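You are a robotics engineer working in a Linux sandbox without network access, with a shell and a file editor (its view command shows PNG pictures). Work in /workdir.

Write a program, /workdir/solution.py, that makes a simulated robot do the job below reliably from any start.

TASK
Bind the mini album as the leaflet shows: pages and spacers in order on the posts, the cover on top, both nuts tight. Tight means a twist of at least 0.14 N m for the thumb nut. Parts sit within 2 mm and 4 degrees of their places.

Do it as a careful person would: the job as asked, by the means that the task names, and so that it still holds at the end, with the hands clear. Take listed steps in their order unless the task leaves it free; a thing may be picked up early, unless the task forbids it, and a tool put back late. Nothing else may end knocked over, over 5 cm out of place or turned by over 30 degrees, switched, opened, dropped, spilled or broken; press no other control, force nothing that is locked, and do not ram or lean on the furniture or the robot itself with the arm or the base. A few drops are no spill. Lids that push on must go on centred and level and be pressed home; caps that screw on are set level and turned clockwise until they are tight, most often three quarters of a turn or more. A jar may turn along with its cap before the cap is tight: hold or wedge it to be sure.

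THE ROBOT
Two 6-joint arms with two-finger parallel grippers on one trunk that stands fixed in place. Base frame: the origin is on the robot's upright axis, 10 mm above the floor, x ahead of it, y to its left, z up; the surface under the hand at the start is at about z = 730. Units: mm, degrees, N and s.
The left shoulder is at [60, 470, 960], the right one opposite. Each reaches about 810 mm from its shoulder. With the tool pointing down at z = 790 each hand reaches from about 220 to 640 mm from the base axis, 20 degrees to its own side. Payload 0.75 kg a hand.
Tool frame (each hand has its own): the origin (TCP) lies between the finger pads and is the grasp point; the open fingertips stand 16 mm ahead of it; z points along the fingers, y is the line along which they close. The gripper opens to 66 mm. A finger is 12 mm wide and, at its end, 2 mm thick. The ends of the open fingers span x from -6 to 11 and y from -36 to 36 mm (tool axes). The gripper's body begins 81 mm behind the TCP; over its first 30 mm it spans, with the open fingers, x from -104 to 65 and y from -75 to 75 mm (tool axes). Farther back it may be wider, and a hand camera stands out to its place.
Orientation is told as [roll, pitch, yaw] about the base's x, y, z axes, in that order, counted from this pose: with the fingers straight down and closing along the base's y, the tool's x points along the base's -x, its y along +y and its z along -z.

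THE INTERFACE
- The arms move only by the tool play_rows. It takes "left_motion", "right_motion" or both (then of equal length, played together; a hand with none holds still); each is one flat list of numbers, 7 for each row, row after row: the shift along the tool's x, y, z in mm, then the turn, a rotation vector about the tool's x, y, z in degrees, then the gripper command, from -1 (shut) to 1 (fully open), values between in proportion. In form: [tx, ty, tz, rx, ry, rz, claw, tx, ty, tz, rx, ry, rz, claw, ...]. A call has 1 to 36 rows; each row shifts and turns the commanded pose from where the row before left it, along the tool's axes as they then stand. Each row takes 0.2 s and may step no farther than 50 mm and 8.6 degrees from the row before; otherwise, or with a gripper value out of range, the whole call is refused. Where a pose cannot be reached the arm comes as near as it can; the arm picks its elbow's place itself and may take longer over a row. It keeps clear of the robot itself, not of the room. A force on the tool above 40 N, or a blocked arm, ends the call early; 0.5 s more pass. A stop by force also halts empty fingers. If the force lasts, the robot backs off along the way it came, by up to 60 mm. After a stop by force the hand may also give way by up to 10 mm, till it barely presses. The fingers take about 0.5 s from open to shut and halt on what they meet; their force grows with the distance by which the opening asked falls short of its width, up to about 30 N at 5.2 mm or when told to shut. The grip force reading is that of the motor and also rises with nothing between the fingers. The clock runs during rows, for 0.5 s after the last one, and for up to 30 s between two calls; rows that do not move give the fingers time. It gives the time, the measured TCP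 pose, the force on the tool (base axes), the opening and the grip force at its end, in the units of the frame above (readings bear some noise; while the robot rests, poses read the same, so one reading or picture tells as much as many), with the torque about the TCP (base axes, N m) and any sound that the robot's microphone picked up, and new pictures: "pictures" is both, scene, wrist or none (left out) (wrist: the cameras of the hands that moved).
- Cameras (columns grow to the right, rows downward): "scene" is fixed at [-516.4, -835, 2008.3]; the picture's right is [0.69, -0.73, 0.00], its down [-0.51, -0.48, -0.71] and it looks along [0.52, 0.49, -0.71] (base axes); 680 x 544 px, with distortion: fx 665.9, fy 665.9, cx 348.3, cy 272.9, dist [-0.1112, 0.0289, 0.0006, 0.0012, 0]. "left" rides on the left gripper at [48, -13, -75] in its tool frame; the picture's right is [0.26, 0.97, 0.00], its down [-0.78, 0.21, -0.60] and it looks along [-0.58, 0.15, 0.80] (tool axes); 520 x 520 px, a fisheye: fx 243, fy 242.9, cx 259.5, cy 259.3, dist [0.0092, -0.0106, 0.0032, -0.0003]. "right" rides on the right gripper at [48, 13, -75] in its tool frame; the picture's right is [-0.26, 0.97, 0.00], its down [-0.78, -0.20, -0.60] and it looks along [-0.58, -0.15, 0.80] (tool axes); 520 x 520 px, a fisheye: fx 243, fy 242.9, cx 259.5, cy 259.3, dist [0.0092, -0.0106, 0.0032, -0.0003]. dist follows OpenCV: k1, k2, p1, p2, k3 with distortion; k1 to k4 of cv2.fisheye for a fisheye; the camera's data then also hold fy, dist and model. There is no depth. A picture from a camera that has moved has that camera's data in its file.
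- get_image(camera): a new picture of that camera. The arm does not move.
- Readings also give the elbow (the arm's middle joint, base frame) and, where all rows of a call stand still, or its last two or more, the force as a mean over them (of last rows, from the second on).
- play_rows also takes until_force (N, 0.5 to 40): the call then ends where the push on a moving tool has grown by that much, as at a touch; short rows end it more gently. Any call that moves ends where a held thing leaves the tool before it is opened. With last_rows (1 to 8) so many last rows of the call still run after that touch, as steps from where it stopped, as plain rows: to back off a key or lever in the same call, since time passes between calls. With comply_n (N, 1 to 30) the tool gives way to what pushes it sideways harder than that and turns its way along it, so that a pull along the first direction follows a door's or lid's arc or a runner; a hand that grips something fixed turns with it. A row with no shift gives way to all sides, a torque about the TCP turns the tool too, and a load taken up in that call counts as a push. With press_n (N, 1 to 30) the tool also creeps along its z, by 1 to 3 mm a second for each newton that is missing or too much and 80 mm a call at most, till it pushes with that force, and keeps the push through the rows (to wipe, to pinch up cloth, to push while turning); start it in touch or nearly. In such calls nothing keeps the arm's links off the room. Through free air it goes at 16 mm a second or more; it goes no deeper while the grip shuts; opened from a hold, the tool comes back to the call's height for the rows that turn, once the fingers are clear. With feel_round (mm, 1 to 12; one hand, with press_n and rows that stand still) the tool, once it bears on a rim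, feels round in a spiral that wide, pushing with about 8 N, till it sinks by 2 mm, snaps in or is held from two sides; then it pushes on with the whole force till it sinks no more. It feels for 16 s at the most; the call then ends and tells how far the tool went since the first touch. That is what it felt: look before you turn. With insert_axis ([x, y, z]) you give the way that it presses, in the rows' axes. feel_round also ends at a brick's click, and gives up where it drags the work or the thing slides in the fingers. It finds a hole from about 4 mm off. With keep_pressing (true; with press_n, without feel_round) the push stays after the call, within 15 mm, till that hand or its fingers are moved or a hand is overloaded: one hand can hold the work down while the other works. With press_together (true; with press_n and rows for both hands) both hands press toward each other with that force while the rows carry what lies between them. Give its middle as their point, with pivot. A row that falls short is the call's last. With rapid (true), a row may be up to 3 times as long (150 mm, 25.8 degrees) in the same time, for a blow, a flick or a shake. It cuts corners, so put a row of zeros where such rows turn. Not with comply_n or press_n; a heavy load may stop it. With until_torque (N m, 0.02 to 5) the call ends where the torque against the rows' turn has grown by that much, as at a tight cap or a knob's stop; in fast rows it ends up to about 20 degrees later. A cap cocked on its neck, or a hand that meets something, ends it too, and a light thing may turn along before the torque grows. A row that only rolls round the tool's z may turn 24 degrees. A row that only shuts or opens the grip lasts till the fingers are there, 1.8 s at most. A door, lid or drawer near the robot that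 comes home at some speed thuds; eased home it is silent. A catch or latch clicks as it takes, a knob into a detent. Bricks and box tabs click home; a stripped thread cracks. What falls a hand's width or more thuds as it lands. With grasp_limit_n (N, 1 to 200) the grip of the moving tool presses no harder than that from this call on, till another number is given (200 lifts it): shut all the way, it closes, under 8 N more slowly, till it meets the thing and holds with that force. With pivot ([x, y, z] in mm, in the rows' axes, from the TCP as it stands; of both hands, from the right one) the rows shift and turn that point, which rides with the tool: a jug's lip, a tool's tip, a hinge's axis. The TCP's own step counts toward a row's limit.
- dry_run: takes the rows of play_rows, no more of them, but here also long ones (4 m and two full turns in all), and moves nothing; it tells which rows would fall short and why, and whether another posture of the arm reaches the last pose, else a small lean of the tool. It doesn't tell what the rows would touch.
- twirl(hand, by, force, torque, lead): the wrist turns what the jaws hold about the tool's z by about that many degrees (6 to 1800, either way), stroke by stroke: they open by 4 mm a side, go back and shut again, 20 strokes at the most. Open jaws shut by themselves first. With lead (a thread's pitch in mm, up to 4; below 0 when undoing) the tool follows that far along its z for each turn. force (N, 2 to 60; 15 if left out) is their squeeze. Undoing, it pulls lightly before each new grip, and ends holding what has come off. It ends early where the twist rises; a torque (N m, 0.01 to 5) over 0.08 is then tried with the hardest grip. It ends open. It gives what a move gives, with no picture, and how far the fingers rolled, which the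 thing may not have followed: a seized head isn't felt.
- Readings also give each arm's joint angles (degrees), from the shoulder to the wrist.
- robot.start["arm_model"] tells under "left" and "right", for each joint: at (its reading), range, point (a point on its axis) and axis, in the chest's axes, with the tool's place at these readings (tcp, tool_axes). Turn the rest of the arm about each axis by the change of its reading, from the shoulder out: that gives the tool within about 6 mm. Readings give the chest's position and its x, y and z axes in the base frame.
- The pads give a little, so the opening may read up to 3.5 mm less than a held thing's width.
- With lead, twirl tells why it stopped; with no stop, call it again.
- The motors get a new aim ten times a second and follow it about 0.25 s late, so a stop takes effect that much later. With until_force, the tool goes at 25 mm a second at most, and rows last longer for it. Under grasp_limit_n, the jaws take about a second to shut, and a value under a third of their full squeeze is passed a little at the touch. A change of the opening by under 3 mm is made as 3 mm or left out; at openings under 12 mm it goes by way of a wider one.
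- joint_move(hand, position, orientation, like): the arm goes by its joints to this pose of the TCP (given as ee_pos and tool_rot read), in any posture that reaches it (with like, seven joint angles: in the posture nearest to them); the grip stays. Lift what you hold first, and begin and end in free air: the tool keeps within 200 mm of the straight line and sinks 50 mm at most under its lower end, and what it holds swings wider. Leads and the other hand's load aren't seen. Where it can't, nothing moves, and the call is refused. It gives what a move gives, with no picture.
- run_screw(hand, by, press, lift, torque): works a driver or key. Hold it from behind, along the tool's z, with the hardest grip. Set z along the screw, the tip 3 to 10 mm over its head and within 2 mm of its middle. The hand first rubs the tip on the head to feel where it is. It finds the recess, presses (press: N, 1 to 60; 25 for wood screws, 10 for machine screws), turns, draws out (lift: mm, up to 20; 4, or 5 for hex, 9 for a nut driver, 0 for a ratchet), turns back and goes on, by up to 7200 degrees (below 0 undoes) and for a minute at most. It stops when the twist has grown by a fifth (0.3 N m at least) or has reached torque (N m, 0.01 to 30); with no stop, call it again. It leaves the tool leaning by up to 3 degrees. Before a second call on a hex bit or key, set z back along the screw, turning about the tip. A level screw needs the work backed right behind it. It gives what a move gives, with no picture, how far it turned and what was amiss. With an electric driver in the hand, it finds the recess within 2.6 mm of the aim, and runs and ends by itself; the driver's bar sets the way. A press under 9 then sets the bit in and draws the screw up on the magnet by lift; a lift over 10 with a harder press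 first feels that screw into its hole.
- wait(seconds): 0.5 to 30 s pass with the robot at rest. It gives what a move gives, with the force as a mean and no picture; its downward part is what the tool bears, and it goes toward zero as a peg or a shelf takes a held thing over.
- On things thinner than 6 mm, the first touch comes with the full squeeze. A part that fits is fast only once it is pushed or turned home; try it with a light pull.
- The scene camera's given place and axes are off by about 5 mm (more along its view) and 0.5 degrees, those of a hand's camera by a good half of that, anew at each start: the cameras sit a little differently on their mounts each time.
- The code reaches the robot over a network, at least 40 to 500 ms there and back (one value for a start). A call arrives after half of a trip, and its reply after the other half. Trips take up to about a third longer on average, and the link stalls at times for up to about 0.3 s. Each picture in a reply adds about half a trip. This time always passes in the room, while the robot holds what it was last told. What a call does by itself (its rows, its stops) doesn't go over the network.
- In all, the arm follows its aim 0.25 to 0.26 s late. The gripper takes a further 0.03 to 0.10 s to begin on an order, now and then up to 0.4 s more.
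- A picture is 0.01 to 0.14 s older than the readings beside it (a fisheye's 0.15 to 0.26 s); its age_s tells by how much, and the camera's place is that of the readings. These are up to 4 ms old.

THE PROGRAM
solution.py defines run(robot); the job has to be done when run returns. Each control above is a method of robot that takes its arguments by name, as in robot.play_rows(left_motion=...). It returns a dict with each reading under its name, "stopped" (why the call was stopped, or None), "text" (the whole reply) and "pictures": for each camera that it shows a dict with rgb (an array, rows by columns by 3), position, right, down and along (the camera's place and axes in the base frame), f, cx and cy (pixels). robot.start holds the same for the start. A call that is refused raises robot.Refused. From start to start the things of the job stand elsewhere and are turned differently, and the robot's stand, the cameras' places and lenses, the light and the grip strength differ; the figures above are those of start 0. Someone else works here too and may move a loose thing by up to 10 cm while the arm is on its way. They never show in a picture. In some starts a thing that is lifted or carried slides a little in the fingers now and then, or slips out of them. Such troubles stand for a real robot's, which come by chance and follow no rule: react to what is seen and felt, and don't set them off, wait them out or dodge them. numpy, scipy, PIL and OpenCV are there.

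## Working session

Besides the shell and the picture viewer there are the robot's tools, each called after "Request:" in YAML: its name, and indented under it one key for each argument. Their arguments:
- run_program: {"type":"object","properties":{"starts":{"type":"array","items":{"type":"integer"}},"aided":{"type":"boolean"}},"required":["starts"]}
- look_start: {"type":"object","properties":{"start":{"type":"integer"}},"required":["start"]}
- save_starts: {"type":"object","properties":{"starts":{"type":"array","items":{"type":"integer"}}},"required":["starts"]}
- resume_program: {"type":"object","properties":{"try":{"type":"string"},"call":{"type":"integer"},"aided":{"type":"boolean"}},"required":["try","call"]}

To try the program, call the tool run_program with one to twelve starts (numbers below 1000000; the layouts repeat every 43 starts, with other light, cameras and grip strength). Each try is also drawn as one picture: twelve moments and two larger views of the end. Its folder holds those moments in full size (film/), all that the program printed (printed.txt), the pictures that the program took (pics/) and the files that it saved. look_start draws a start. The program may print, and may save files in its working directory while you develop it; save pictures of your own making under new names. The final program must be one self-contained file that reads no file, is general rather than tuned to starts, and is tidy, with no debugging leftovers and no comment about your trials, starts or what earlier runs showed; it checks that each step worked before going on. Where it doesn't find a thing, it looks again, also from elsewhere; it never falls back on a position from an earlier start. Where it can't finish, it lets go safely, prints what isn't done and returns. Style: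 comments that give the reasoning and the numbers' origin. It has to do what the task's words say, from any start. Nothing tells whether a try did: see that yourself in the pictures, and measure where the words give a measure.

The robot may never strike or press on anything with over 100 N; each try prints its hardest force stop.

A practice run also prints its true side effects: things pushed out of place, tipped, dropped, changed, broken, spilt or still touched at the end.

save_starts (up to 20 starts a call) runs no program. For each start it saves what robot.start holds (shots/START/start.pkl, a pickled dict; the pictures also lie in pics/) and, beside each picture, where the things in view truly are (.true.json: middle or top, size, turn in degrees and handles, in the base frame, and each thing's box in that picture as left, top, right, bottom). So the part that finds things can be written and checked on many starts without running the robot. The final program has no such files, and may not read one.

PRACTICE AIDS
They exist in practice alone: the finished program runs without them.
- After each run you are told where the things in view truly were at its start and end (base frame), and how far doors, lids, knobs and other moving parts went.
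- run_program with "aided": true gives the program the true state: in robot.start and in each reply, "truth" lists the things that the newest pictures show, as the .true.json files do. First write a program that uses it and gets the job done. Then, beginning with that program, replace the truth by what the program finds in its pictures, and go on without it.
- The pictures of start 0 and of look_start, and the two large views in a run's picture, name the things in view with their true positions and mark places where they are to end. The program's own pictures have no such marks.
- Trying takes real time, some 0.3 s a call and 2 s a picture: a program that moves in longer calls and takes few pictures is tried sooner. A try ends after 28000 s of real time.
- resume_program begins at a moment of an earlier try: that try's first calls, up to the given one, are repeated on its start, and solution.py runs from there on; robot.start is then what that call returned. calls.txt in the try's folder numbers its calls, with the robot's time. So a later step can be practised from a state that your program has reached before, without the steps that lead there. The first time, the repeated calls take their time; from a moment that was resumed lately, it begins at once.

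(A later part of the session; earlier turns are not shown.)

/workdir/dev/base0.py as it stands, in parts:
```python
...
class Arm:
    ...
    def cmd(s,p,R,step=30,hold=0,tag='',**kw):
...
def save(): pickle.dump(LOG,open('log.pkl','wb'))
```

View /workdir/dev/a.png

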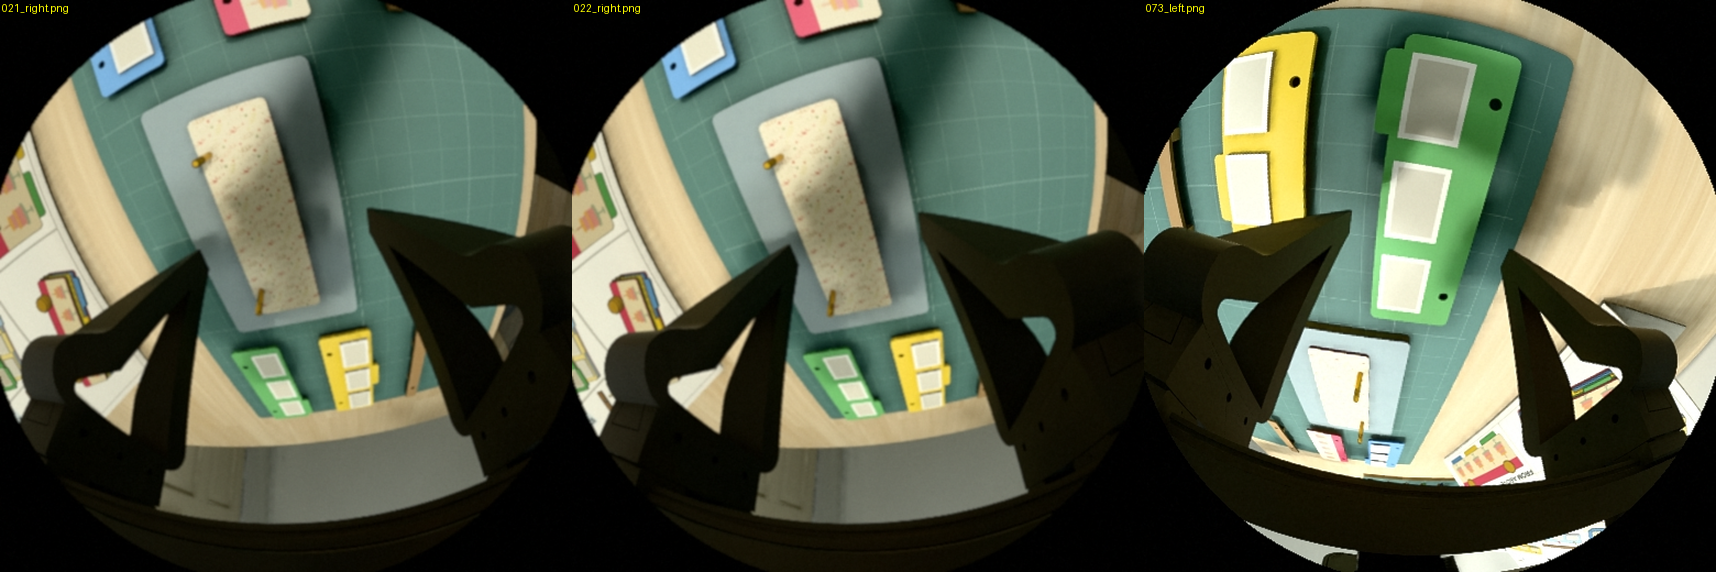

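View /workdir/dev/b.png

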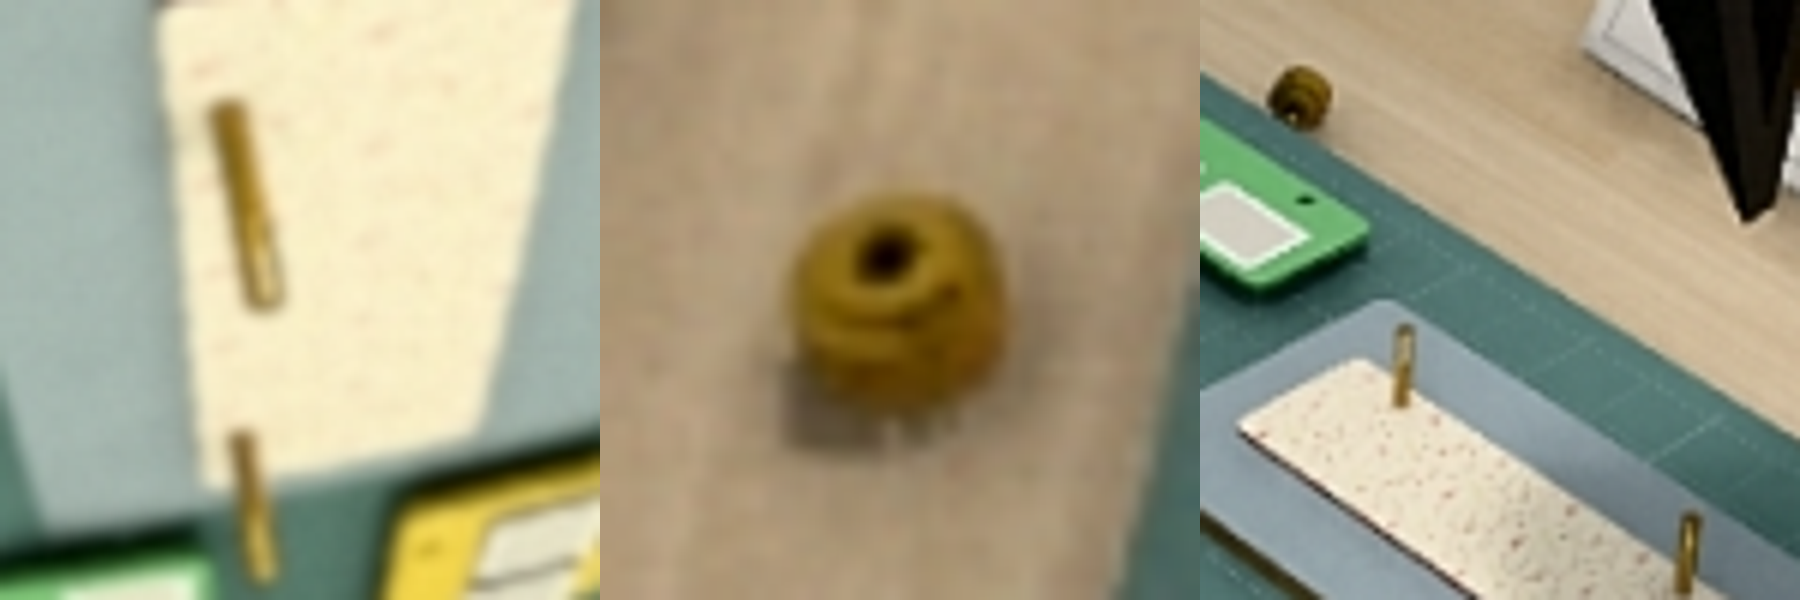

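```bash
cd /workdir; cat > dev/t4.py <<'E'
import pickle,numpy as np
from scipy.spatial.transform import Rotation as Ro
np.set_printoptions(suppress=True,precision=2,linewidth=200)
DOWN=np.diag([-1.,1,-1])
rpy=lambda r: Ro.from_euler('xyz',r,degrees=True).as_matrix()@DOWN
rv=lambda v:Ro.from_rotvec(v,degrees=True).as_matrix()
def zero(m):
    # geometry at all-zero readings
    P=np.array(m['point']);A=np.array(m['axis']);t=np.array(m['tcp']);R=np.array(m['tool_axes']).T
    for i in range(7):
        if i==2: continue
        Q=rv(-m['at'][i]*A[i]/np.linalg.norm(A[i]))
        P[i+1:]=(P[i+1:]-P[i])@Q.T+P[i];A[i+1:]=A[i+1:]@Q.T;t=Q@(t-P[i])+P[i];R=Q@R
    return P,A,t,R
for h in('left','right'):
    Z=[zero(pickle.load(open(f'shots/{s}/start.pkl','rb'))['arm_model'][h]) for s in range(30)]
    for k in range(4):
        print(h,np.mean([z[k] for z in Z],0).round(3).tolist(),np.std([z[k] for z in Z],0).max())
LOG=pickle.load(open('runs/005_start2/log.pkl','rb'))
def fk(m,q):
    P=np.array(m['point']);A=np.array(m['axis']);t=np.array(m['tcp']);R=np.array(m['tool_axes']).T
    for i in range(6,-1,-1):
        if i==2: continue
        Q=rv((q[i]-m['at'][i])*A[i]);t=Q@(t-P[i])+P[i];R=Q@R
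    return t+[0,0,960],R
for L in LOG[1::4]:
    h=L['hand'];t,R=fk(LOG[0]['arm_model'][h],L[h+'_joint angles'])
    print(h,np.array(L[h+'_joint angles']),t-L[h+'_ee_pos'],Ro.from_matrix(R@rpy(L[h+'_tool_rot']).T).as_rotvec(degrees=True),L['chest position'])
print(LOG[13]['text']);print(LOG[13].keys())
E
python3 dev/t4.py
```

```text
left [[60.0, 470.0, -48.053], [60.0, 470.0, -0.0], [60.0, 470.0, -0.0], [119.553, 469.995, 299.99], [119.528, 470.005, 499.977], [119.527, 469.995, 599.983], [119.512, 469.994, 704.731]] 0.07368167816187238
left [[0.0, 0.0, -1.0], [-0.0, 1.0, 0.0], [0.0, 0.0, 0.0], [-0.0, 1.0, -0.0], [0.0, -0.0, -1.0], [-0.0, 1.0, -0.0], [0.0, 0.0, -1.0]] 8.007640414782124e-05
left [119.424, 469.99, 799.727] 0.07796382746102135
left [[1.0, 0.001, -0.001], [-0.001, 1.0, -0.0], [0.001, 0.0, 1.0]] 9.955827047308218e-05
right [[60.0, -470.0, -48.047], [60.0, -470.0, -0.0], [60.0, -470.0, -0.0], [119.557, -469.992, 300.01], [119.578, -469.999, 500.003], [119.55, -469.993, 599.999], [119.552, -469.994, 704.764]] 0.08234557006462698
right [[0.0, 0.0, 1.0], [0.0, 1.0, 0.0], [0.0, 0.0, 0.0], [0.0, 1.0, 0.0], [-0.0, 0.0, 1.0], [0.0, 1.0, -0.0], [-0.0, 0.0, 1.0]] 9.204115997742258e-05
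right [119.469, -469.982, 799.765] 0.0737971347181457
right [[1.0, -0.001, -0.001], [0.001, 1.0, 0.0], [0.001, -0.0, 1.0]] 0.00010163242957897582
left [ 28.   -8.2   0.  111.7   0.2  77.3 -16.9] [-0.22  0.15 -0.78] [0.02 0.06 0.09] [0.1, 0.0, 960.0]
right [ 28.7  44.7   0.   70.9   0.7  63.9 -58.8] [ 0.03 -0.06  0.18] [ 0.05 -0.01 -0.06] [0.1, 0.0, 960.0]
right [ 41.2  26.1   0.  109.7   0.8  45.4 -46.6] [0.08 0.28 0.45] [ 0.03 -0.05 -0.02] [0.1, 0.0, 960.0]
right [ 47.4  63.8   0.   17.8   0.4  98.1 -39.6] [ 0.55 -0.36  0.24] [ 0.03 -0.09 -0.09] [0.1, 0.0, 960.0]
right [ 44.5  52.8   0.   55.9   0.3  73.6 -42.6] [-0.03 -0.31 -0.35] [-0.04  0.07 -0.02] [0.1, 0.0, 960.0]
right [ 47.6  63.1   0.   25.9   0.1  91.2 -39.5] [ 0.28 -0.33 -0.14] [-0.04  0.   -0.05] [0.1, 0.0, 960.0]
right [ 47.4  63.6   0.   24.1   0.1  92.  -39.6] [-0.06 -0.17  0.49] [-0.05 -0.01 -0.05] [0.1, 0.0, 960.0]
right [ 47.3  66.2   0.   19.1   0.1  94.4 -39.7] [-0.26 -0.1  -0.15] [-0.05 -0.01 -0.04] [0.1, 0.0, 960.0]
right [ 47.3  66.1   0.   22.2   0.1  92.9 -39.7] [-0.09 -0.08 -0.37] [-0.01 -0.06 -0.04] [0.1, 0.0, 960.0]
right [ 47.6  66.    0.   20.8   0.1  93.7 -39.5] [ 0.16 -0.31 -0.34] [-0.07 -0.    0.06] [0.1, 0.0, 960.0]
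right [ 47.7  67.3   0.   18.1   0.1  94.8 -39.4] [ 0.74 -0.13 -0.22] [ 0.06 -0.1  -0.04] [0.1, 0.0, 960.0]
right [ 47.7  66.8   0.   23.    0.1  92.5 -39.4] [-0.31 -0.03 -0.65] [-0.06  0.04  0.07] [0.1, 0.0, 960.0]
right [ 47.6  65.6   0.   25.    0.1  91.8 -39.4] [ 0.07 -0.02 -0.37] [-0.04 -0.   -0.03] [0.1, 0.0, 960.0]
right [ 47.6  64.9   0.   25.5   0.1  91.8 -39.4] [0.26 0.25 0.68] [ 0.01 -0.13 -0.03] [0.1, 0.0, 960.0]
right [ 47.6  64.8   0.   25.8   0.1  91.3 -39.4] [0.07 0.12 0.41] [ 0.05 -0.02 -0.03] [0.1, 0.0, 960.0]
left [ 41.5  30.1   0.   75.3   0.1  74.5 -51.1] [ 0.34  0.28 -0.11] [ 0.01 -0.02  0.08] [0.1, 0.0, 960.0]
left [ 35.   38.6   0.   86.5   0.1  56.4 -58.3] [ 0.06 -0.22  0.13] [-0.04 -0.08 -0.1 ] [0.1, 0.0, 960.0]
left [ 44.1  21.1   0.  115.2   0.1  44.7 -49. ] [-0.35  0.3  -0.34] [0.05 0.1  0.02] [0.1, 0.0, 960.0]
left [ 48.2  65.4   0.   32.8   0.   81.1 -44.9] [-0.25 -0.42  0.83] [-0.06 -0.09 -0.05] [0.1, 0.0, 960.0]
time: 19.7
left_ee_pos: [328.8, 327.9, 995.2]
left_tool_rot: [-0.4, 0.6, -44.8]
left_ft_force: [5.5, -4.8, 1.6]
left_ft_torque: [0.12, 0.15, 0.01]
left_finger_gap: 66.0
left_finger_force: 0.1
left_joint angles: [27.7, -8.4, 0.0, 112.0, 0.2, 77.2, -17.2]
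left_elbow: [73.0, 463.1, 1265.0]
right_ee_pos: [460.0, -31.9, 882.8]
right_tool_rot: [0.2, -0.5, 87.1]
right_ft_force: [-7.6, -8.4, -0.8]
right_ft_torque: [0.2, -0.12, -0.02]
right_finger_gap: 66.0
right_finger_force: 0.0
right_joint angles: [47.4, 63.8, 0.0, 17.8, 0.4, 98.1, -39.6]
right_elbow: [260.0, -252.2, 1039.0]
right hand out of reach, approached as far as the arm can: row 10 (row 10: the arm is stretched; short by 29.0 mm and 0.0 degrees)
right joints allow a turn about the tool's z of: [210.0, -130.0]
chest position: [0.1, 0.0, 960.0]
chest axes: [[1.0, 0.0, 0.0], [0.0, 1.0, 0.0], [0.0, 0.0, 1.0]]
dict_keys(['stopped', 'text', 'time', 'left_ee_pos', 'left_tool_rot', 'left_ft_force', 'left_ft_torque', 'left_finger_gap', 'left_finger_force', 'left_joint angles', 'left_elbow', 'right_ee_pos', 'right_tool_rot', 'right_ft_force', 'right_ft_torque', 'right_finger_gap', 'right_finger_force', 'right_joint angles', 'right_elbow', 'right hand out of reach, approached as far as the arm can', "right joints allow a turn about the tool's z of", 'chest position', 'chest axes', 'truth', 'pictures', 'hand', 'cp', 'cR', 'tag'])
```

```bash
cd /workdir; cat >> dev/base0.py <<'E'
SIDE={'left':1,'right':-1}
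def Rz(a): return rv([0,0,a])
def Ry(a): return rv([0,a,0])
def fk(h,q):
    s=-SIDE[h]
    R=Rz(s*q[0])@Ry(q[1]);p=np.array([60,470*SIDE[h],960.])+R@[59.55,0,300]
    R=R@Ry(q[2]);p=p+R@[0,0,300]
    R=R@Rz(s*q[3])@Ry(q[4])@Rz(s*q[5])
    return p+R@[0,0,199.75],R
def joints(L,h): return np.delete(np.array(L[h+'_joint angles']),2)
def jac(h,q):
    p,R=fk(h,q);J=np.zeros((6,6))
    for i in range(6):
        p2,R2=fk(h,q+np.eye(6)[i]*1e-3);J[:,i]=np.r_[p2-p,Ro.from_matrix(R2@R.T).as_rotvec(degrees=True)]*1e3
    return J
def ik(h,p,R,q):
    q=np.array(q,float)
    for _ in range(6):
        p2,R2=fk(h,q);q+=np.linalg.solve(jac(h,q),np.r_[p-p2,Ro.from_matrix(R@R2.T).as_rotvec(degrees=True)])
    return q
E
cat dev/base0.py > solution.py; cat >> solution.py <<'E'
def run(robot):
    LOG.append(robot.start)
    A={h:Arm(robot,h) for h in('left','right')}
    L,R=A['left'],A['right']
    L.cmd([330,330,1000],rpy(0,0,-45))
    R.cmd([310,0,840],rpy(0,0,90),hold=2)
    q=ik('right',R.cp,R.cR,joints(R.last,'right'))
    t0=time.time()
    for d,n in[(0.15,20),(0,3),(-0.15,25),(0,3),(-0.03,20),(0.4,8),(0,3),(0.03,20)]:
        for k in range(n):
            q=q+d*np.array([1,-1,1,1,1,1]);R.cmd(*fk('right',q),tag='step')
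    print(time.time()-t0)
    save()
E
```

```text
(no output)
```

Request:
run_program:
  starts: [2,3]

```text
start 2: the program ran to its end; ended at 85 s after 104 calls; force stops 0; side effects: none; picture: runs/006_start2/film.png
truly, at the start (base frame, mm): album back cover middle [484.0, -11.0, 771.0], turned -93.0 degrees; album page middle [521.0, -218.0, 759.0], turned -93.0 degrees; spacer strip middle [373.0, 199.0, 757.0], turned -93.0 degrees; album page middle [450.0, 195.0, 759.0], turned -93.0 degrees; spacer strip middle [354.0, -211.0, 757.0], turned -93.0 degrees; album page middle [540.0, 191.0, 757.0], turned -93.0 degrees; album front cover middle [434.0, -214.0, 757.0], turned -93.0 degrees; thumb nut middle [273.0, -202.0, 755.0], turned 172.0 degrees; thumb nut middle [323.0, 217.0, 755.0], turned -27.0 degrees; album project board middle [424.0, -9.0, 747.0], turned -93.0 degrees
truly, at the end (base frame, mm): album back cover middle [484.0, -11.0, 771.0], turned -93.0 degrees; album page middle [521.0, -218.0, 759.0], turned -93.0 degrees; spacer strip middle [373.0, 199.0, 757.0], turned -93.0 degrees; album page middle [450.0, 195.0, 759.0], turned -93.0 degrees; spacer strip middle [354.0, -211.0, 757.0], turned -93.0 degrees; album page middle [540.0, 191.0, 757.0], turned -93.0 degrees; album front cover middle [434.0, -214.0, 757.0], turned -93.0 degrees; thumb nut middle [273.0, -202.0, 755.0], turned 172.0 degrees; thumb nut middle [323.0, 217.0, 755.0], turned -27.0 degrees; album project board middle [424.0, -9.0, 747.0], turned -93.0 degrees
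[  1.55  -2.14 -16.37] [-1.73  0.47  0.08] F [2.8, 6.9, -5.1] [0.22, -0.12, 0.05] 66.0 0.1 None
89 step right t 73.0 cmd [281.63  -0.58 848.81] err [  0.87  -1.42 -16.41] [-1.72  0.44  0.09] F [5.7, 11.7, -3.9] [0.09, -0.11, 0.06] 66.0 0.2 None
90 step right t 73.7 cmd [281.2   -0.6  848.94] err [  1.2   -1.4  -16.54] [-1.7   0.4   0.09] F [6.7, 10.7, -2.8] [0.1, -0.1, 0.04] 66.0 0.1 None
91 step right t 74.5 cmd [280.78  -0.63 849.08] err [  0.62  -1.67 -16.28] [-1.79  0.36  0.1 ] F [6.0, 13.1, -3.6] [0.01, -0.05, 0.06] 66.0 0.0 None
92 step right t 75.2 cmd [280.35  -0.65 849.21] err [  0.95  -1.65 -15.91] [-1.67  0.32  0.11] F [6.4, 11.9, -3.2] [0.01, -0.05, 0.04] 66.0 0.0 None
93 step right t 76.0 cmd [279.93  -0.67 849.34] err [ -0.43  -2.23 -15.84] [-1.85  0.79  0.  ] F [0.4, 1.8, -4.3] [0.19, -0.14, 0.01] 66.0 0.0 None
94 step right t 76.8 cmd [279.5   -0.69 849.48] err [ -0.2   -2.51 -16.18] [-1.83  0.75  0.01] F [7.0, 13.5, -2.9] [-0.16, -0.01, 0.02] 66.0 0.0 None
95 step right t 77.6 cmd [279.08  -0.71 849.61] err [  0.22  -2.49 -16.41] [-1.82  0.71  0.02] F [4.6, 9.2, -3.7] [0.0, -0.06, 0.01] 66.0 0.0 None
96 step right t 78.3 cmd [278.66  -0.73 849.75] err [  0.04  -2.37 -16.25] [-1.8   0.67  0.13] F [6.3, 12.2, -3.2] [-0.08, -0.02, 0.01] 66.0 0.0 None
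97 step right t 79.2 cmd [278.23  -0.76 849.88] err [  0.47  -2.34 -16.28] [-1.79  0.63  0.14] F [7.2, 13.4, -3.9] [-0.11, -0.03, 0.02] 66.0 0.1 None
98 step right t 80.0 cmd [277.81  -0.78 850.02] err [  0.89  -2.32 -16.42] [-1.77  0.59  0.15] F [6.4, 13.1, -2.6] [-0.07, 0.03, -0.01] 66.0 0.0 None
99 step right t 80.7 cmd [277.38  -0.8  850.15] err [  1.32  -2.3  -16.55] [-1.75  0.56  0.16] F [6.0, 13.1, -2.5] [-0.07, -0.03, 0.02] 66.0 0.1 None
100 step right t 81.5 cmd [276.96  -0.83 850.28] err [  0.44  -3.07 -16.18] [-1.84  0.62  0.27] F [7.5, 13.5, -2.6] [-0.27, 0.08, 0.04] 66.0 0.0 None
101 step right t 82.3 cmd [276.53  -0.85 850.42] err [ -0.03  -2.85 -16.32] [-1.82  0.58  0.37] F [4.6, 9.3, -3.5] [-0.11, 0.0, 0.02] 66.0 0.0 None
102 step right t 83.0 cmd [276.11  -0.88 850.55] err [  0.39  -2.82 -16.45] [-1.8   0.54  0.38] F [4.8, 8.2, -3.5] [-0.07, -0.03, 0.03] 66.0 0.1 None
103 step right t 83.8 cmd [275.69  -0.9  850.69] err [  0.41  -2.5  -16.59] [-1.79  0.41 -0.1 ] F [5.5, 10.0, -3.9] [0.1, -0.12, 0.04] 66.0 0.0 None
104 step right t 84.6 cmd [275.26  -0.93 850.82] err [  0.44  -2.27 -16.62] [-1.77  0.37 -0.09] F [4.3, 9.0, -3.9] [0.12, -0.12, 0.07] 66.0 0.1 None
41.144219160079956

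start 3: the program ran to its end; ended at 86 s after 104 calls; force stops 0; side effects: none; picture: runs/006_start3/film.png
truly, at the start (base frame, mm): album back cover middle [454.0, 17.0, 773.0], turned -98.0 degrees; album page middle [471.0, -193.0, 761.0], turned -98.0 degrees; spacer strip middle [363.0, 236.0, 759.0], turned -98.0 degrees; album page middle [439.0, 226.0, 761.0], turned -98.0 degrees; spacer strip middle [306.0, -170.0, 759.0], turned -98.0 degrees; album page middle [528.0, 213.0, 759.0], turned -98.0 degrees; album front cover middle [386.0, -181.0, 759.0], turned -98.0 degrees; thumb nut middle [261.0, -69.0, 756.0], turned -134.0 degrees; thumb nut middle [527.0, -195.0, 756.0], turned -22.0 degrees; album project board middle [394.0, 25.0, 749.0], turned -98.0 degrees; tree layer middle [456.0, -579.0, 799.0], turned -98.0 degrees; battery light bar middle [410.0, -573.0, 757.0], turned -98.0 degrees
truly, at the end (base frame, mm): album back cover middle [454.0, 17.0, 773.0], turned -98.0 degrees; album page middle [471.0, -193.0, 761.0], turned -98.0 degrees; spacer strip middle [363.0, 236.0, 759.0], turned -98.0 degrees; album page middle [439.0, 226.0, 761.0], turned -98.0 degrees; spacer strip middle [306.0, -170.0, 759.0], turned -98.0 degrees; album page middle [528.0, 213.0, 759.0], turned -98.0 degrees; album front cover middle [386.0, -181.0, 759.0], turned -98.0 degrees; thumb nut middle [261.0, -69.0, 756.0], turned -134.0 degrees; thumb nut middle [527.0, -195.0, 756.0], turned -22.0 degrees; album project board middle [394.0, 25.0, 749.0], turned -98.0 degrees
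 -0.56 848.67] err [  1.65  -3.64 -16.27] [-1.84  0.18 -0.11] F [3.2, 4.1, -2.5] [0.21, -0.18, 0.0] 66.1 0.1 None
89 step right t 74.6 cmd [281.63  -0.58 848.81] err [  1.97  -3.62 -16.41] [-1.82  0.14 -0.1 ] F [2.5, 4.5, -3.5] [0.27, -0.14, 0.04] 66.1 0.1 None
90 step right t 75.4 cmd [281.2   -0.6  848.94] err [  1.7   -3.6  -16.64] [-1.81  0.1  -0.1 ] F [2.0, 6.1, -4.0] [0.25, -0.14, 0.06] 66.1 0.1 None
91 step right t 76.2 cmd [280.78  -0.63 849.08] err [  2.12  -3.57 -16.78] [-1.79  0.06 -0.09] F [3.1, 6.6, -3.7] [0.23, -0.18, 0.03] 66.1 0.1 None
92 step right t 77.0 cmd [280.35  -0.65 849.21] err [  2.05  -3.35 -16.91] [-1.77  0.03 -0.08] F [3.3, 5.0, -3.8] [0.2, -0.16, 0.04] 66.1 0.1 None
93 step right t 77.8 cmd [279.93  -0.67 849.34] err [  1.97  -3.43 -16.84] [-1.96  0.09 -0.07] F [3.6, 6.3, -3.8] [0.19, -0.17, 0.02] 66.1 0.0 None
94 step right t 78.6 cmd [279.5   -0.69 849.48] err [  1.9   -3.21 -16.98] [-1.94  0.05 -0.06] F [5.9, 8.3, -4.1] [0.15, -0.07, 0.04] 66.1 0.0 None
95 step right t 79.3 cmd [279.08  -0.71 849.61] err [  2.32  -3.19 -17.11] [-1.93  0.01 -0.05] F [5.1, 8.0, -3.6] [0.17, -0.12, 0.03] 66.1 0.0 None
96 step right t 80.1 cmd [278.66  -0.73 849.75] err [  0.64  -3.97 -17.25] [-2.1   0.48 -0.16] F [-0.2, 0.6, -4.2] [0.21, -0.2, -0.01] 66.1 0.1 None
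97 step right t 80.9 cmd [278.23  -0.76 849.88] err [  0.87  -3.94 -17.28] [-2.09  0.54 -0.16] F [0.8, 2.3, -4.9] [0.19, -0.19, 0.01] 66.1 0.1 None
98 step right t 81.7 cmd [277.81  -0.78 850.02] err [  1.19  -3.92 -17.52] [-2.07  0.5  -0.15] F [3.8, 6.1, -4.3] [0.1, -0.14, 0.04] 66.1 0.1 None
99 step right t 82.5 cmd [277.38  -0.8  850.15] err [  1.62  -3.9  -17.65] [-2.05  0.46 -0.14] F [2.7, 5.3, -4.1] [0.11, -0.1, 0.04] 66.1 0.1 None
100 step right t 83.2 cmd [276.96  -0.83 850.28] err [  2.04  -3.87 -17.78] [-2.04  0.43 -0.13] F [2.4, 5.5, -4.0] [0.1, -0.1, 0.04] 66.1 0.0 None
101 step right t 84.0 cmd [276.53  -0.85 850.42] err [  2.47  -3.85 -17.92] [-2.02  0.39 -0.12] F [4.3, 6.4, -4.3] [0.1, -0.14, 0.02] 66.1 0.1 None
102 step right t 84.8 cmd [276.11  -0.88 850.55] err [  1.69  -3.02 -17.65] [-2.01  0.35  0.09] F [4.7, 9.1, -3.7] [0.13, -0.14, 0.03] 66.1 0.0 None
103 step right t 85.6 cmd [275.69  -0.9  850.69] err [  2.11  -3.   -17.79] [-1.99  0.31  0.1 ] F [4.0, 9.1, -4.5] [0.16, -0.12, 0.03] 66.1 0.0 None
104 step right t 86.4 cmd [275.26  -0.93 850.82] err [  2.24  -2.67 -17.12] [-1.87  0.17  0.11] F [5.1, 9.9, -3.5] [0.14, -0.09, 0.04] 66.1 0.1 None
43.09671378135681
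```

```bash
cd /workdir; python3 -c "import matplotlib; print(matplotlib.__version__)"; cat > dev/t5.py <<'E'
import sys;sys.path.insert(0,'dev')
from base0 import *
import cv2
img=np.full((1200,1600,3),255,np.uint8)
for c,s in enumerate((2,3)):
    LOG=pickle.load(open(f'runs/006_start{s}/log.pkl','rb'))[2:]
    h='right';C=[];M=[]
    for L in LOG:
        q=joints(L,h);C.append(ik(h,L['cp'],L['cR'],q))
        p,R=fk(h,q);J=jac(h,q)
        e=np.r_[L[h+'_ee_pos']-p,Ro.from_matrix(rpy(*L[h+'_tool_rot'])@R.T).as_rotvec(degrees=True)]
        W=np.r_[[10]*3,[20]*3]
        M.append(q+np.linalg.lstsq(np.vstack([J*W[:,None],np.eye(6)*30]),np.r_[e*W,np.zeros(6)],rcond=None)[0])
    C=np.array(C);M=np.array(M)
    for j in range(6):
        o=C[:,j].mean()
        for Y,col in((C,(255,0,0)),(M,(0,0,255))):
            pts=np.c_[c*800+10+np.arange(len(C))*7.5,j*200+100-(Y[:,j]-o)*38]
            cv2.polylines(img,[(pts*16).astype(np.int32)],False,col,1,cv2.LINE_AA,4)
cv2.imwrite('dev/a.png',img)
E
python3 dev/t5.py
```

```text
Traceback (most recent call last):
  File "<string>", line 1, in <module>
    import matplotlib; print(matplotlib.__version__)
    ^^^^^^^^^^^^^^^^^
ModuleNotFoundError: No module named 'matplotlib'
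```

View /workdir/dev/a.png

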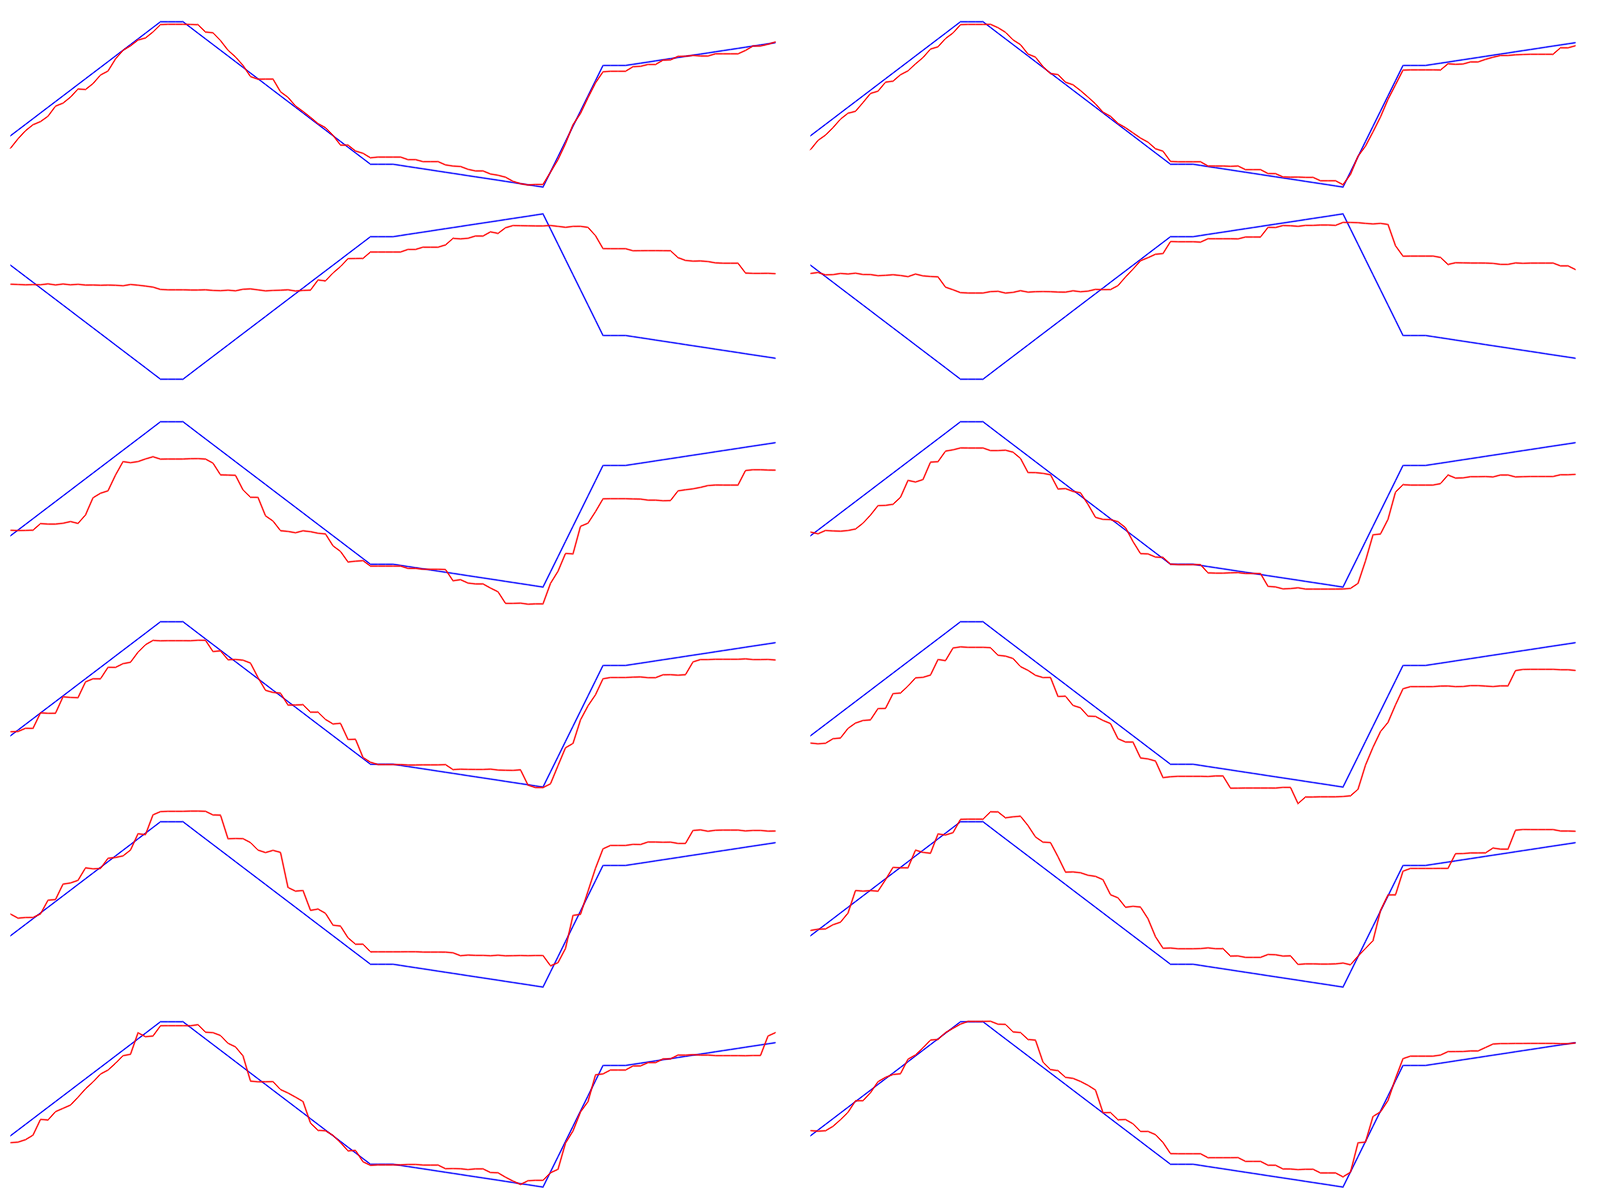

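```bash
cd /workdir; cat > dev/t6.py <<'E'
import sys;sys.path.insert(0,'dev')
from base0 import *
import cv2
img=np.full((1200,1600,3),255,np.uint8)
for c,s in enumerate((2,3)):
    LOG=pickle.load(open(f'runs/006_start{s}/log.pkl','rb'))[2:]
    h='right';C=[];M=[];T=[]
    for L in LOG:
        q=joints(L,h);C.append(ik(h,L['cp'],L['cR'],q))
        p,R=fk(h,q);J=jac(h,q)
        e=np.r_[L[h+'_ee_pos']-p,Ro.from_matrix(rpy(*L[h+'_tool_rot'])@R.T).as_rotvec(degrees=True)]
        W=np.r_[[10]*3,[20]*3]
        M.append(q+np.linalg.lstsq(np.vstack([J*W[:,None],np.eye(6)*30]),np.r_[e*W,np.zeros(6)],rcond=None)[0])
        Js=J*np.r_[[1e-3*57.3]*3,1,1,1][:,None]
        T.append(-Js.T@np.r_[L[h+'_ft_force'],L[h+'_ft_torque']])
    C=np.array(C);M=np.array(M);T=np.array(T)
    for j in range(6):
        d=C[:,j]-M[:,j];k,b=np.polyfit(d,T[:,j],1);print(j,k,b,np.std(T[:,j]-k*d-b),T[:,j].min(),T[:,j].max())
        for Y,col in(((d-d.mean())/d.std(),(255,0,0)),(T[:,j]/T[:,j].std(),(0,0,255))):
            pts=np.c_[c*800+10+np.arange(len(C))*7.5,j*200+100-Y*38]
            cv2.polylines(img,[(pts*16).astype(np.int32)],False,col,1,cv2.LINE_AA,4)
    if c==0:
        for k in range(46,72): print((M[k]-M[46]),T[k])
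cv2.imwrite('dev/a.png',img)
E
python3 dev/t6.py
```

```text
0 0.7510069210017666 0.020455060209569133 0.297392518694151 -0.8254582533892492 0.8952229113754986
1 0.009280710310837437 -0.3871728802991091 0.8816756887420463 -2.3153199625318877 1.5952484217178837
2 5.545741606133094 -2.9878316909369045 1.8184601490987444 -4.1315262285745105 3.8582995894289245
3 0.3709635443383572 -0.035926681124699274 0.11771327532495653 -0.320626835061788 0.3923727416229283
4 3.1560558024297074 1.4805091427718737 1.887746992553108 -2.866444327355533 3.082612781113523
5 0.08773875264325505 0.002292238010052478 0.03307646899486085 -0.08867603710546997 0.07088736227251664
[0. 0. 0. 0. 0. 0.] [-0.22  0.79 -0.57 -0.13 -0.93 -0.02]
[-0.06  0.    0.01 -0.48 -0.   -0.3 ] [ 0.05 -1.04 -3.51 -0.07 -2.56 -0.06]
[-0.18  0.17 -0.13 -0.61 -0.2  -0.39] [-0.12 -0.55 -2.32 -0.09 -1.9  -0.02]
[-0.16  0.17 -0.13 -0.67 -0.2  -0.38] [-0.34 -1.04 -2.81 -0.18 -2.1  -0.01]
[-0.16  0.17 -0.13 -0.67 -0.2  -0.38] [-0.22 -0.95 -2.89 -0.12 -2.21 -0.03]
[-0.16  0.17 -0.13 -0.67 -0.2  -0.38] [-0.4   0.01 -2.25 -0.21 -2.07 -0.05]
[-0.16  0.17 -0.13 -0.67 -0.2  -0.38] [ 0.09 -0.66 -2.58 -0.07 -2.08 -0.04]
[-0.23  0.24 -0.19 -0.68 -0.2  -0.37] [-0.05 -1.25 -3.79 -0.11 -2.79 -0.05]
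[-0.23  0.24 -0.19 -0.68 -0.2  -0.37] [ 0.11 -0.75 -3.43 -0.05 -2.73 -0.03]
[-0.28  0.3  -0.21 -0.67 -0.21 -0.39] [-0.35 -1.15 -3.64 -0.2  -2.7  -0.03]
[-0.28  0.3  -0.21 -0.67 -0.21 -0.39] [-0.21 -1.38 -3.75 -0.19 -2.74 -0.06]
[-0.28  0.3  -0.21 -0.67 -0.21 -0.39] [-0.18 -0.91 -3.51 -0.14 -2.72 -0.04]
[-0.36  0.36 -0.22 -0.67 -0.21 -0.48] [-0.62 -1.52 -3.97 -0.32 -2.87 -0.01]
[-0.4   0.53 -0.52 -0.8  -0.23 -0.48] [-0.46 -0.68 -3.25 -0.22 -2.64 -0.02]
[-0.41  0.52 -0.49 -0.79 -0.3  -0.48] [-0.42 -0.16 -2.49 -0.25 -2.23 -0.02]
[-0.48  0.53 -0.58 -0.79 -0.29 -0.51] [-0.31 -1.27 -3.66 -0.26 -2.65 -0.07]
[-0.52  0.59 -0.6  -0.8  -0.3  -0.49] [-0.25 -1.21 -3.71 -0.16 -2.76 -0.01]
[-0.52  0.59 -0.6  -0.8  -0.3  -0.49] [-0.31 -0.79 -3.26 -0.21 -2.54 -0.02]
[-0.6   0.7  -0.71 -0.79 -0.31 -0.58] [ 0.3  -1.81 -3.98 -0.04 -2.71 -0.09]
[-0.64  0.66 -0.81 -0.81 -0.29 -0.59] [ 0.05 -0.85 -3.48 -0.09 -2.64 -0.05]
[-0.69  0.81 -1.11 -0.82 -0.31 -0.71] [-0.38 -1.81 -4.13 -0.22 -2.66 -0.04]
[-0.8   0.87 -1.11 -0.82 -0.3  -0.81] [ 0.03 -1.62 -3.95 -0.11 -2.63 -0.04]
[-0.86  0.86 -1.11 -0.8  -0.3  -0.9 ] [ 0.01  0.17 -2.25 -0.04 -2.07 -0.04]
[-0.89  0.86 -1.13 -1.21 -0.3  -0.8 ] [ 0.32  1.2   0.12  0.12 -0.6   0.03]
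[-0.88  0.86 -1.12 -1.27 -0.3  -0.79] [ 0.56  0.48 -0.75  0.15 -0.97  0.  ]
[-0.88  0.86 -1.12 -1.27 -0.3  -0.79] [-0.29  0.31 -0.82 -0.17 -0.96  0.  ]
0 1.1698603219267512 -0.028381785758537604 0.2989666653586128 -1.036502232714488 0.8709171579321606
1 -0.25464275891309834 -0.845329228199181 0.8618014817014077 -2.377464452826126 1.4310269564275273
2 8.427500874488763 -3.39179121879049 1.670122144748321 -4.3779906808334355 3.971500627652741
3 0.5254117212150119 -0.23795928693592686 0.10923885281193889 -0.3585676105763462 0.33454342821099503
4 5.020276205746192 1.5603361753355647 1.490919020978386 -2.8894402039203984 3.311631558811553
5 0.10344197387795984 0.028665073979223587 0.02577466655179905 -0.06747661667607636 0.06887292968919584
```

View /workdir/dev/a.png

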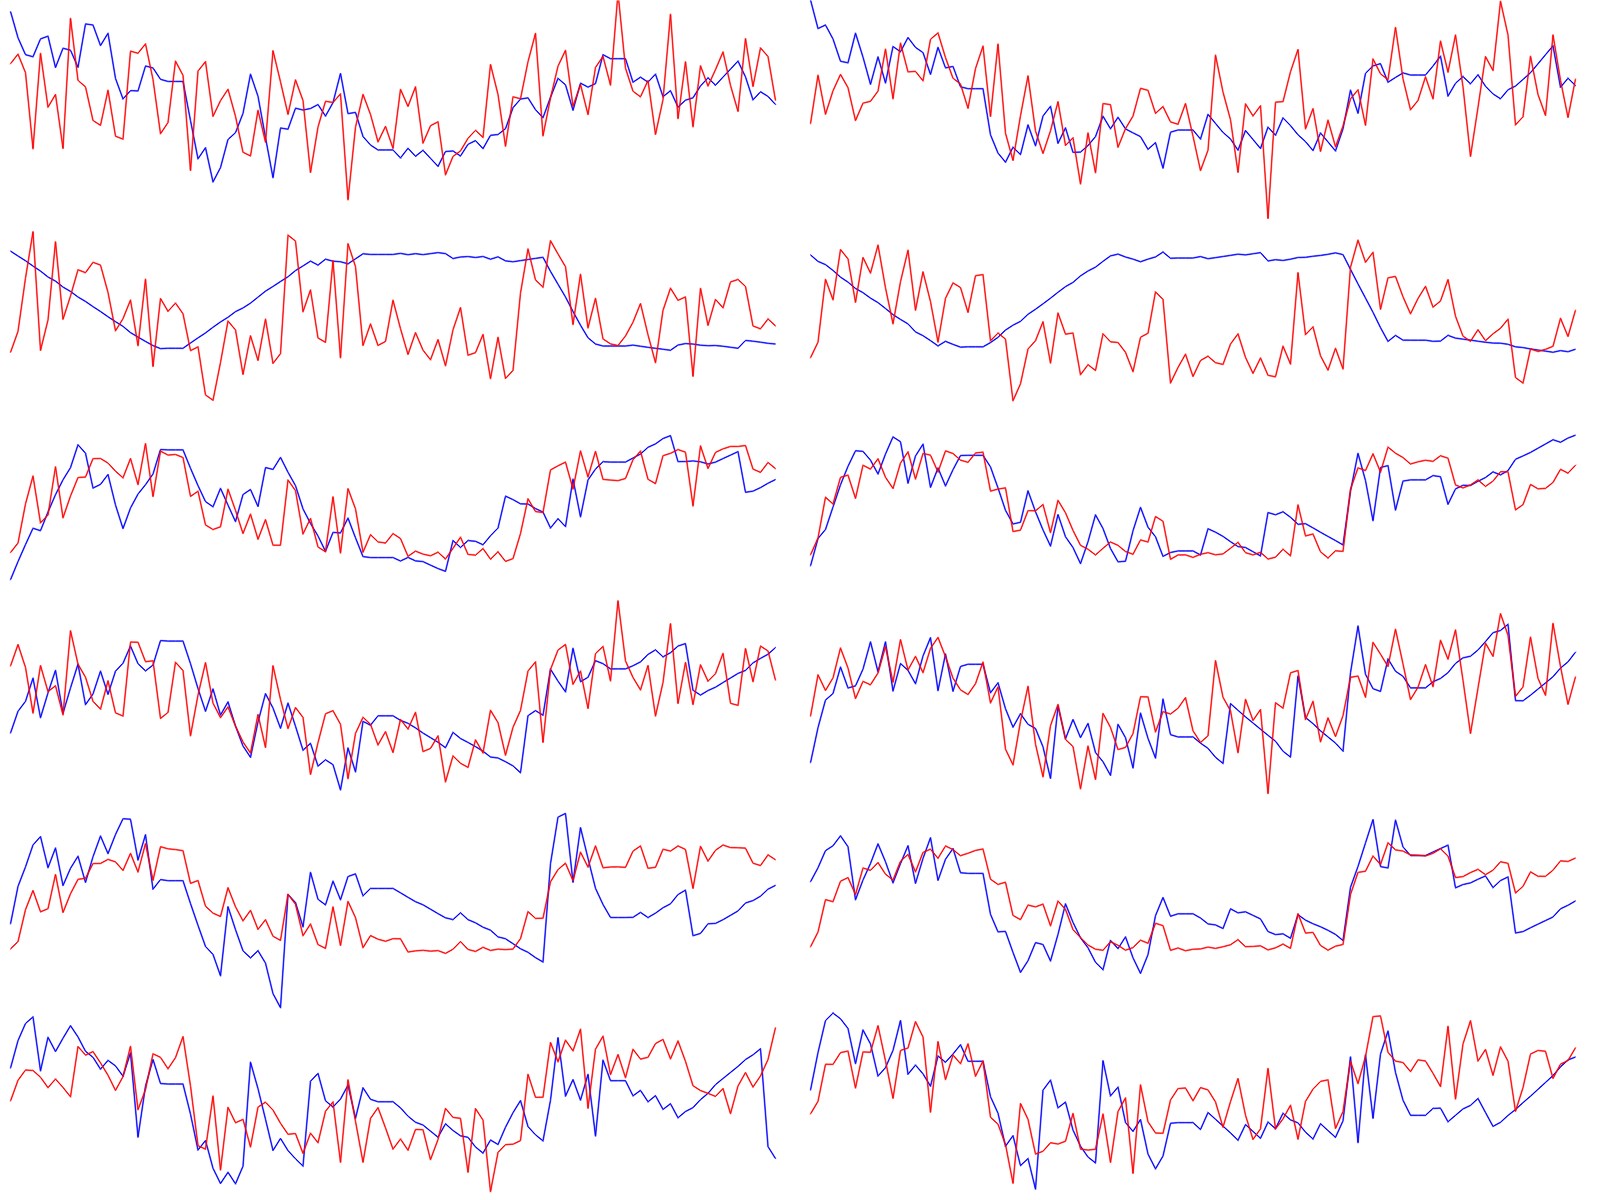

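```bash
cd /workdir; cat > dev/v0.py <<'E'
import sys;sys.path.insert(0,'dev')
from base0 import *
import cv2
from scipy.optimize import least_squares
def T(R=np.eye(3),p=(0,0,0)):
    M=np.eye(4);M[:3,:3]=R;M[:3,3]=p;return M
inv=np.linalg.inv
def ap(M,P): return np.asarray(P)@M[:3,:3].T+M[:3,3]
def campose(p):
    R=np.c_[p['right'],p['down'],p['along']];u,_,v=np.linalg.svd(R);return T(u@v,p['position'])
def proj(p,X):
    r=np.hypot(X[...,0],X[...,1])+1e-9;t=np.arctan2(r,X[...,2]);k=p['dist']
    d=t*(1+k[0]*t**2+k[1]*t**4+k[2]*t**6+k[3]*t**8)/r
    return np.stack([p['cx']+p['f']*d*X[...,0],p['cy']+p['fy']*d*X[...,1]],-1)
def rect(cx,cy,w,h,z,n=30):
    t=np.linspace(-1,1,n);o=np.ones(n)
    return np.c_[cx+w/2*np.r_[t,o,-t,-o],cy+h/2*np.r_[-o,t,o,-t],z*np.ones(4*n)]
def ortho(p,Tco,x0,x1,y0,y1,z,s):
    X,Y=np.meshgrid(np.arange(x0,x1,1/s),np.arange(y1,y0,-1/s))
    uv=proj(p,ap(Tco,np.stack([X,Y,X*0+z],-1))).astype(np.float32)
    return cv2.remap(p['rgb'],uv[...,0],uv[...,1],cv2.INTER_CUBIC)
def wr(f,im): cv2.imwrite(f,np.ascontiguousarray(im[...,::-1]))
E
cat > dev/t7.py <<'E'
from v0 import *
LOG=pickle.load(open('runs/005_start2/log.pkl','rb'))
B=T(Rz(-93),[424,-9,739])
ims=[]
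for k in(2,5,9,22,60,65):
    p=LOG[k]['pictures'][LOG[k]['hand']];im=p['rgb'].copy();C=inv(campose(p))@B
    for r in[(0,0,600,330,9),(0,60,160,50,20),(205,110,160,50,20),(205,20,160,50,20),(205,-60,160,14,20),(-205,110,160,50,20),(-205,20,160,50,20),(-205,-60,160,14,20)]:
        cv2.polylines(im,[(proj(p,ap(C,rect(*r)))*16).astype(np.int32)],True,(255,0,255),1,cv2.LINE_AA,4)
    ims.append(im)
wr('dev/a.png',np.vstack([np.hstack(ims[:3]),np.hstack(ims[3:])]))
E
python3 dev/t7.py
```

```text
(no output)
```

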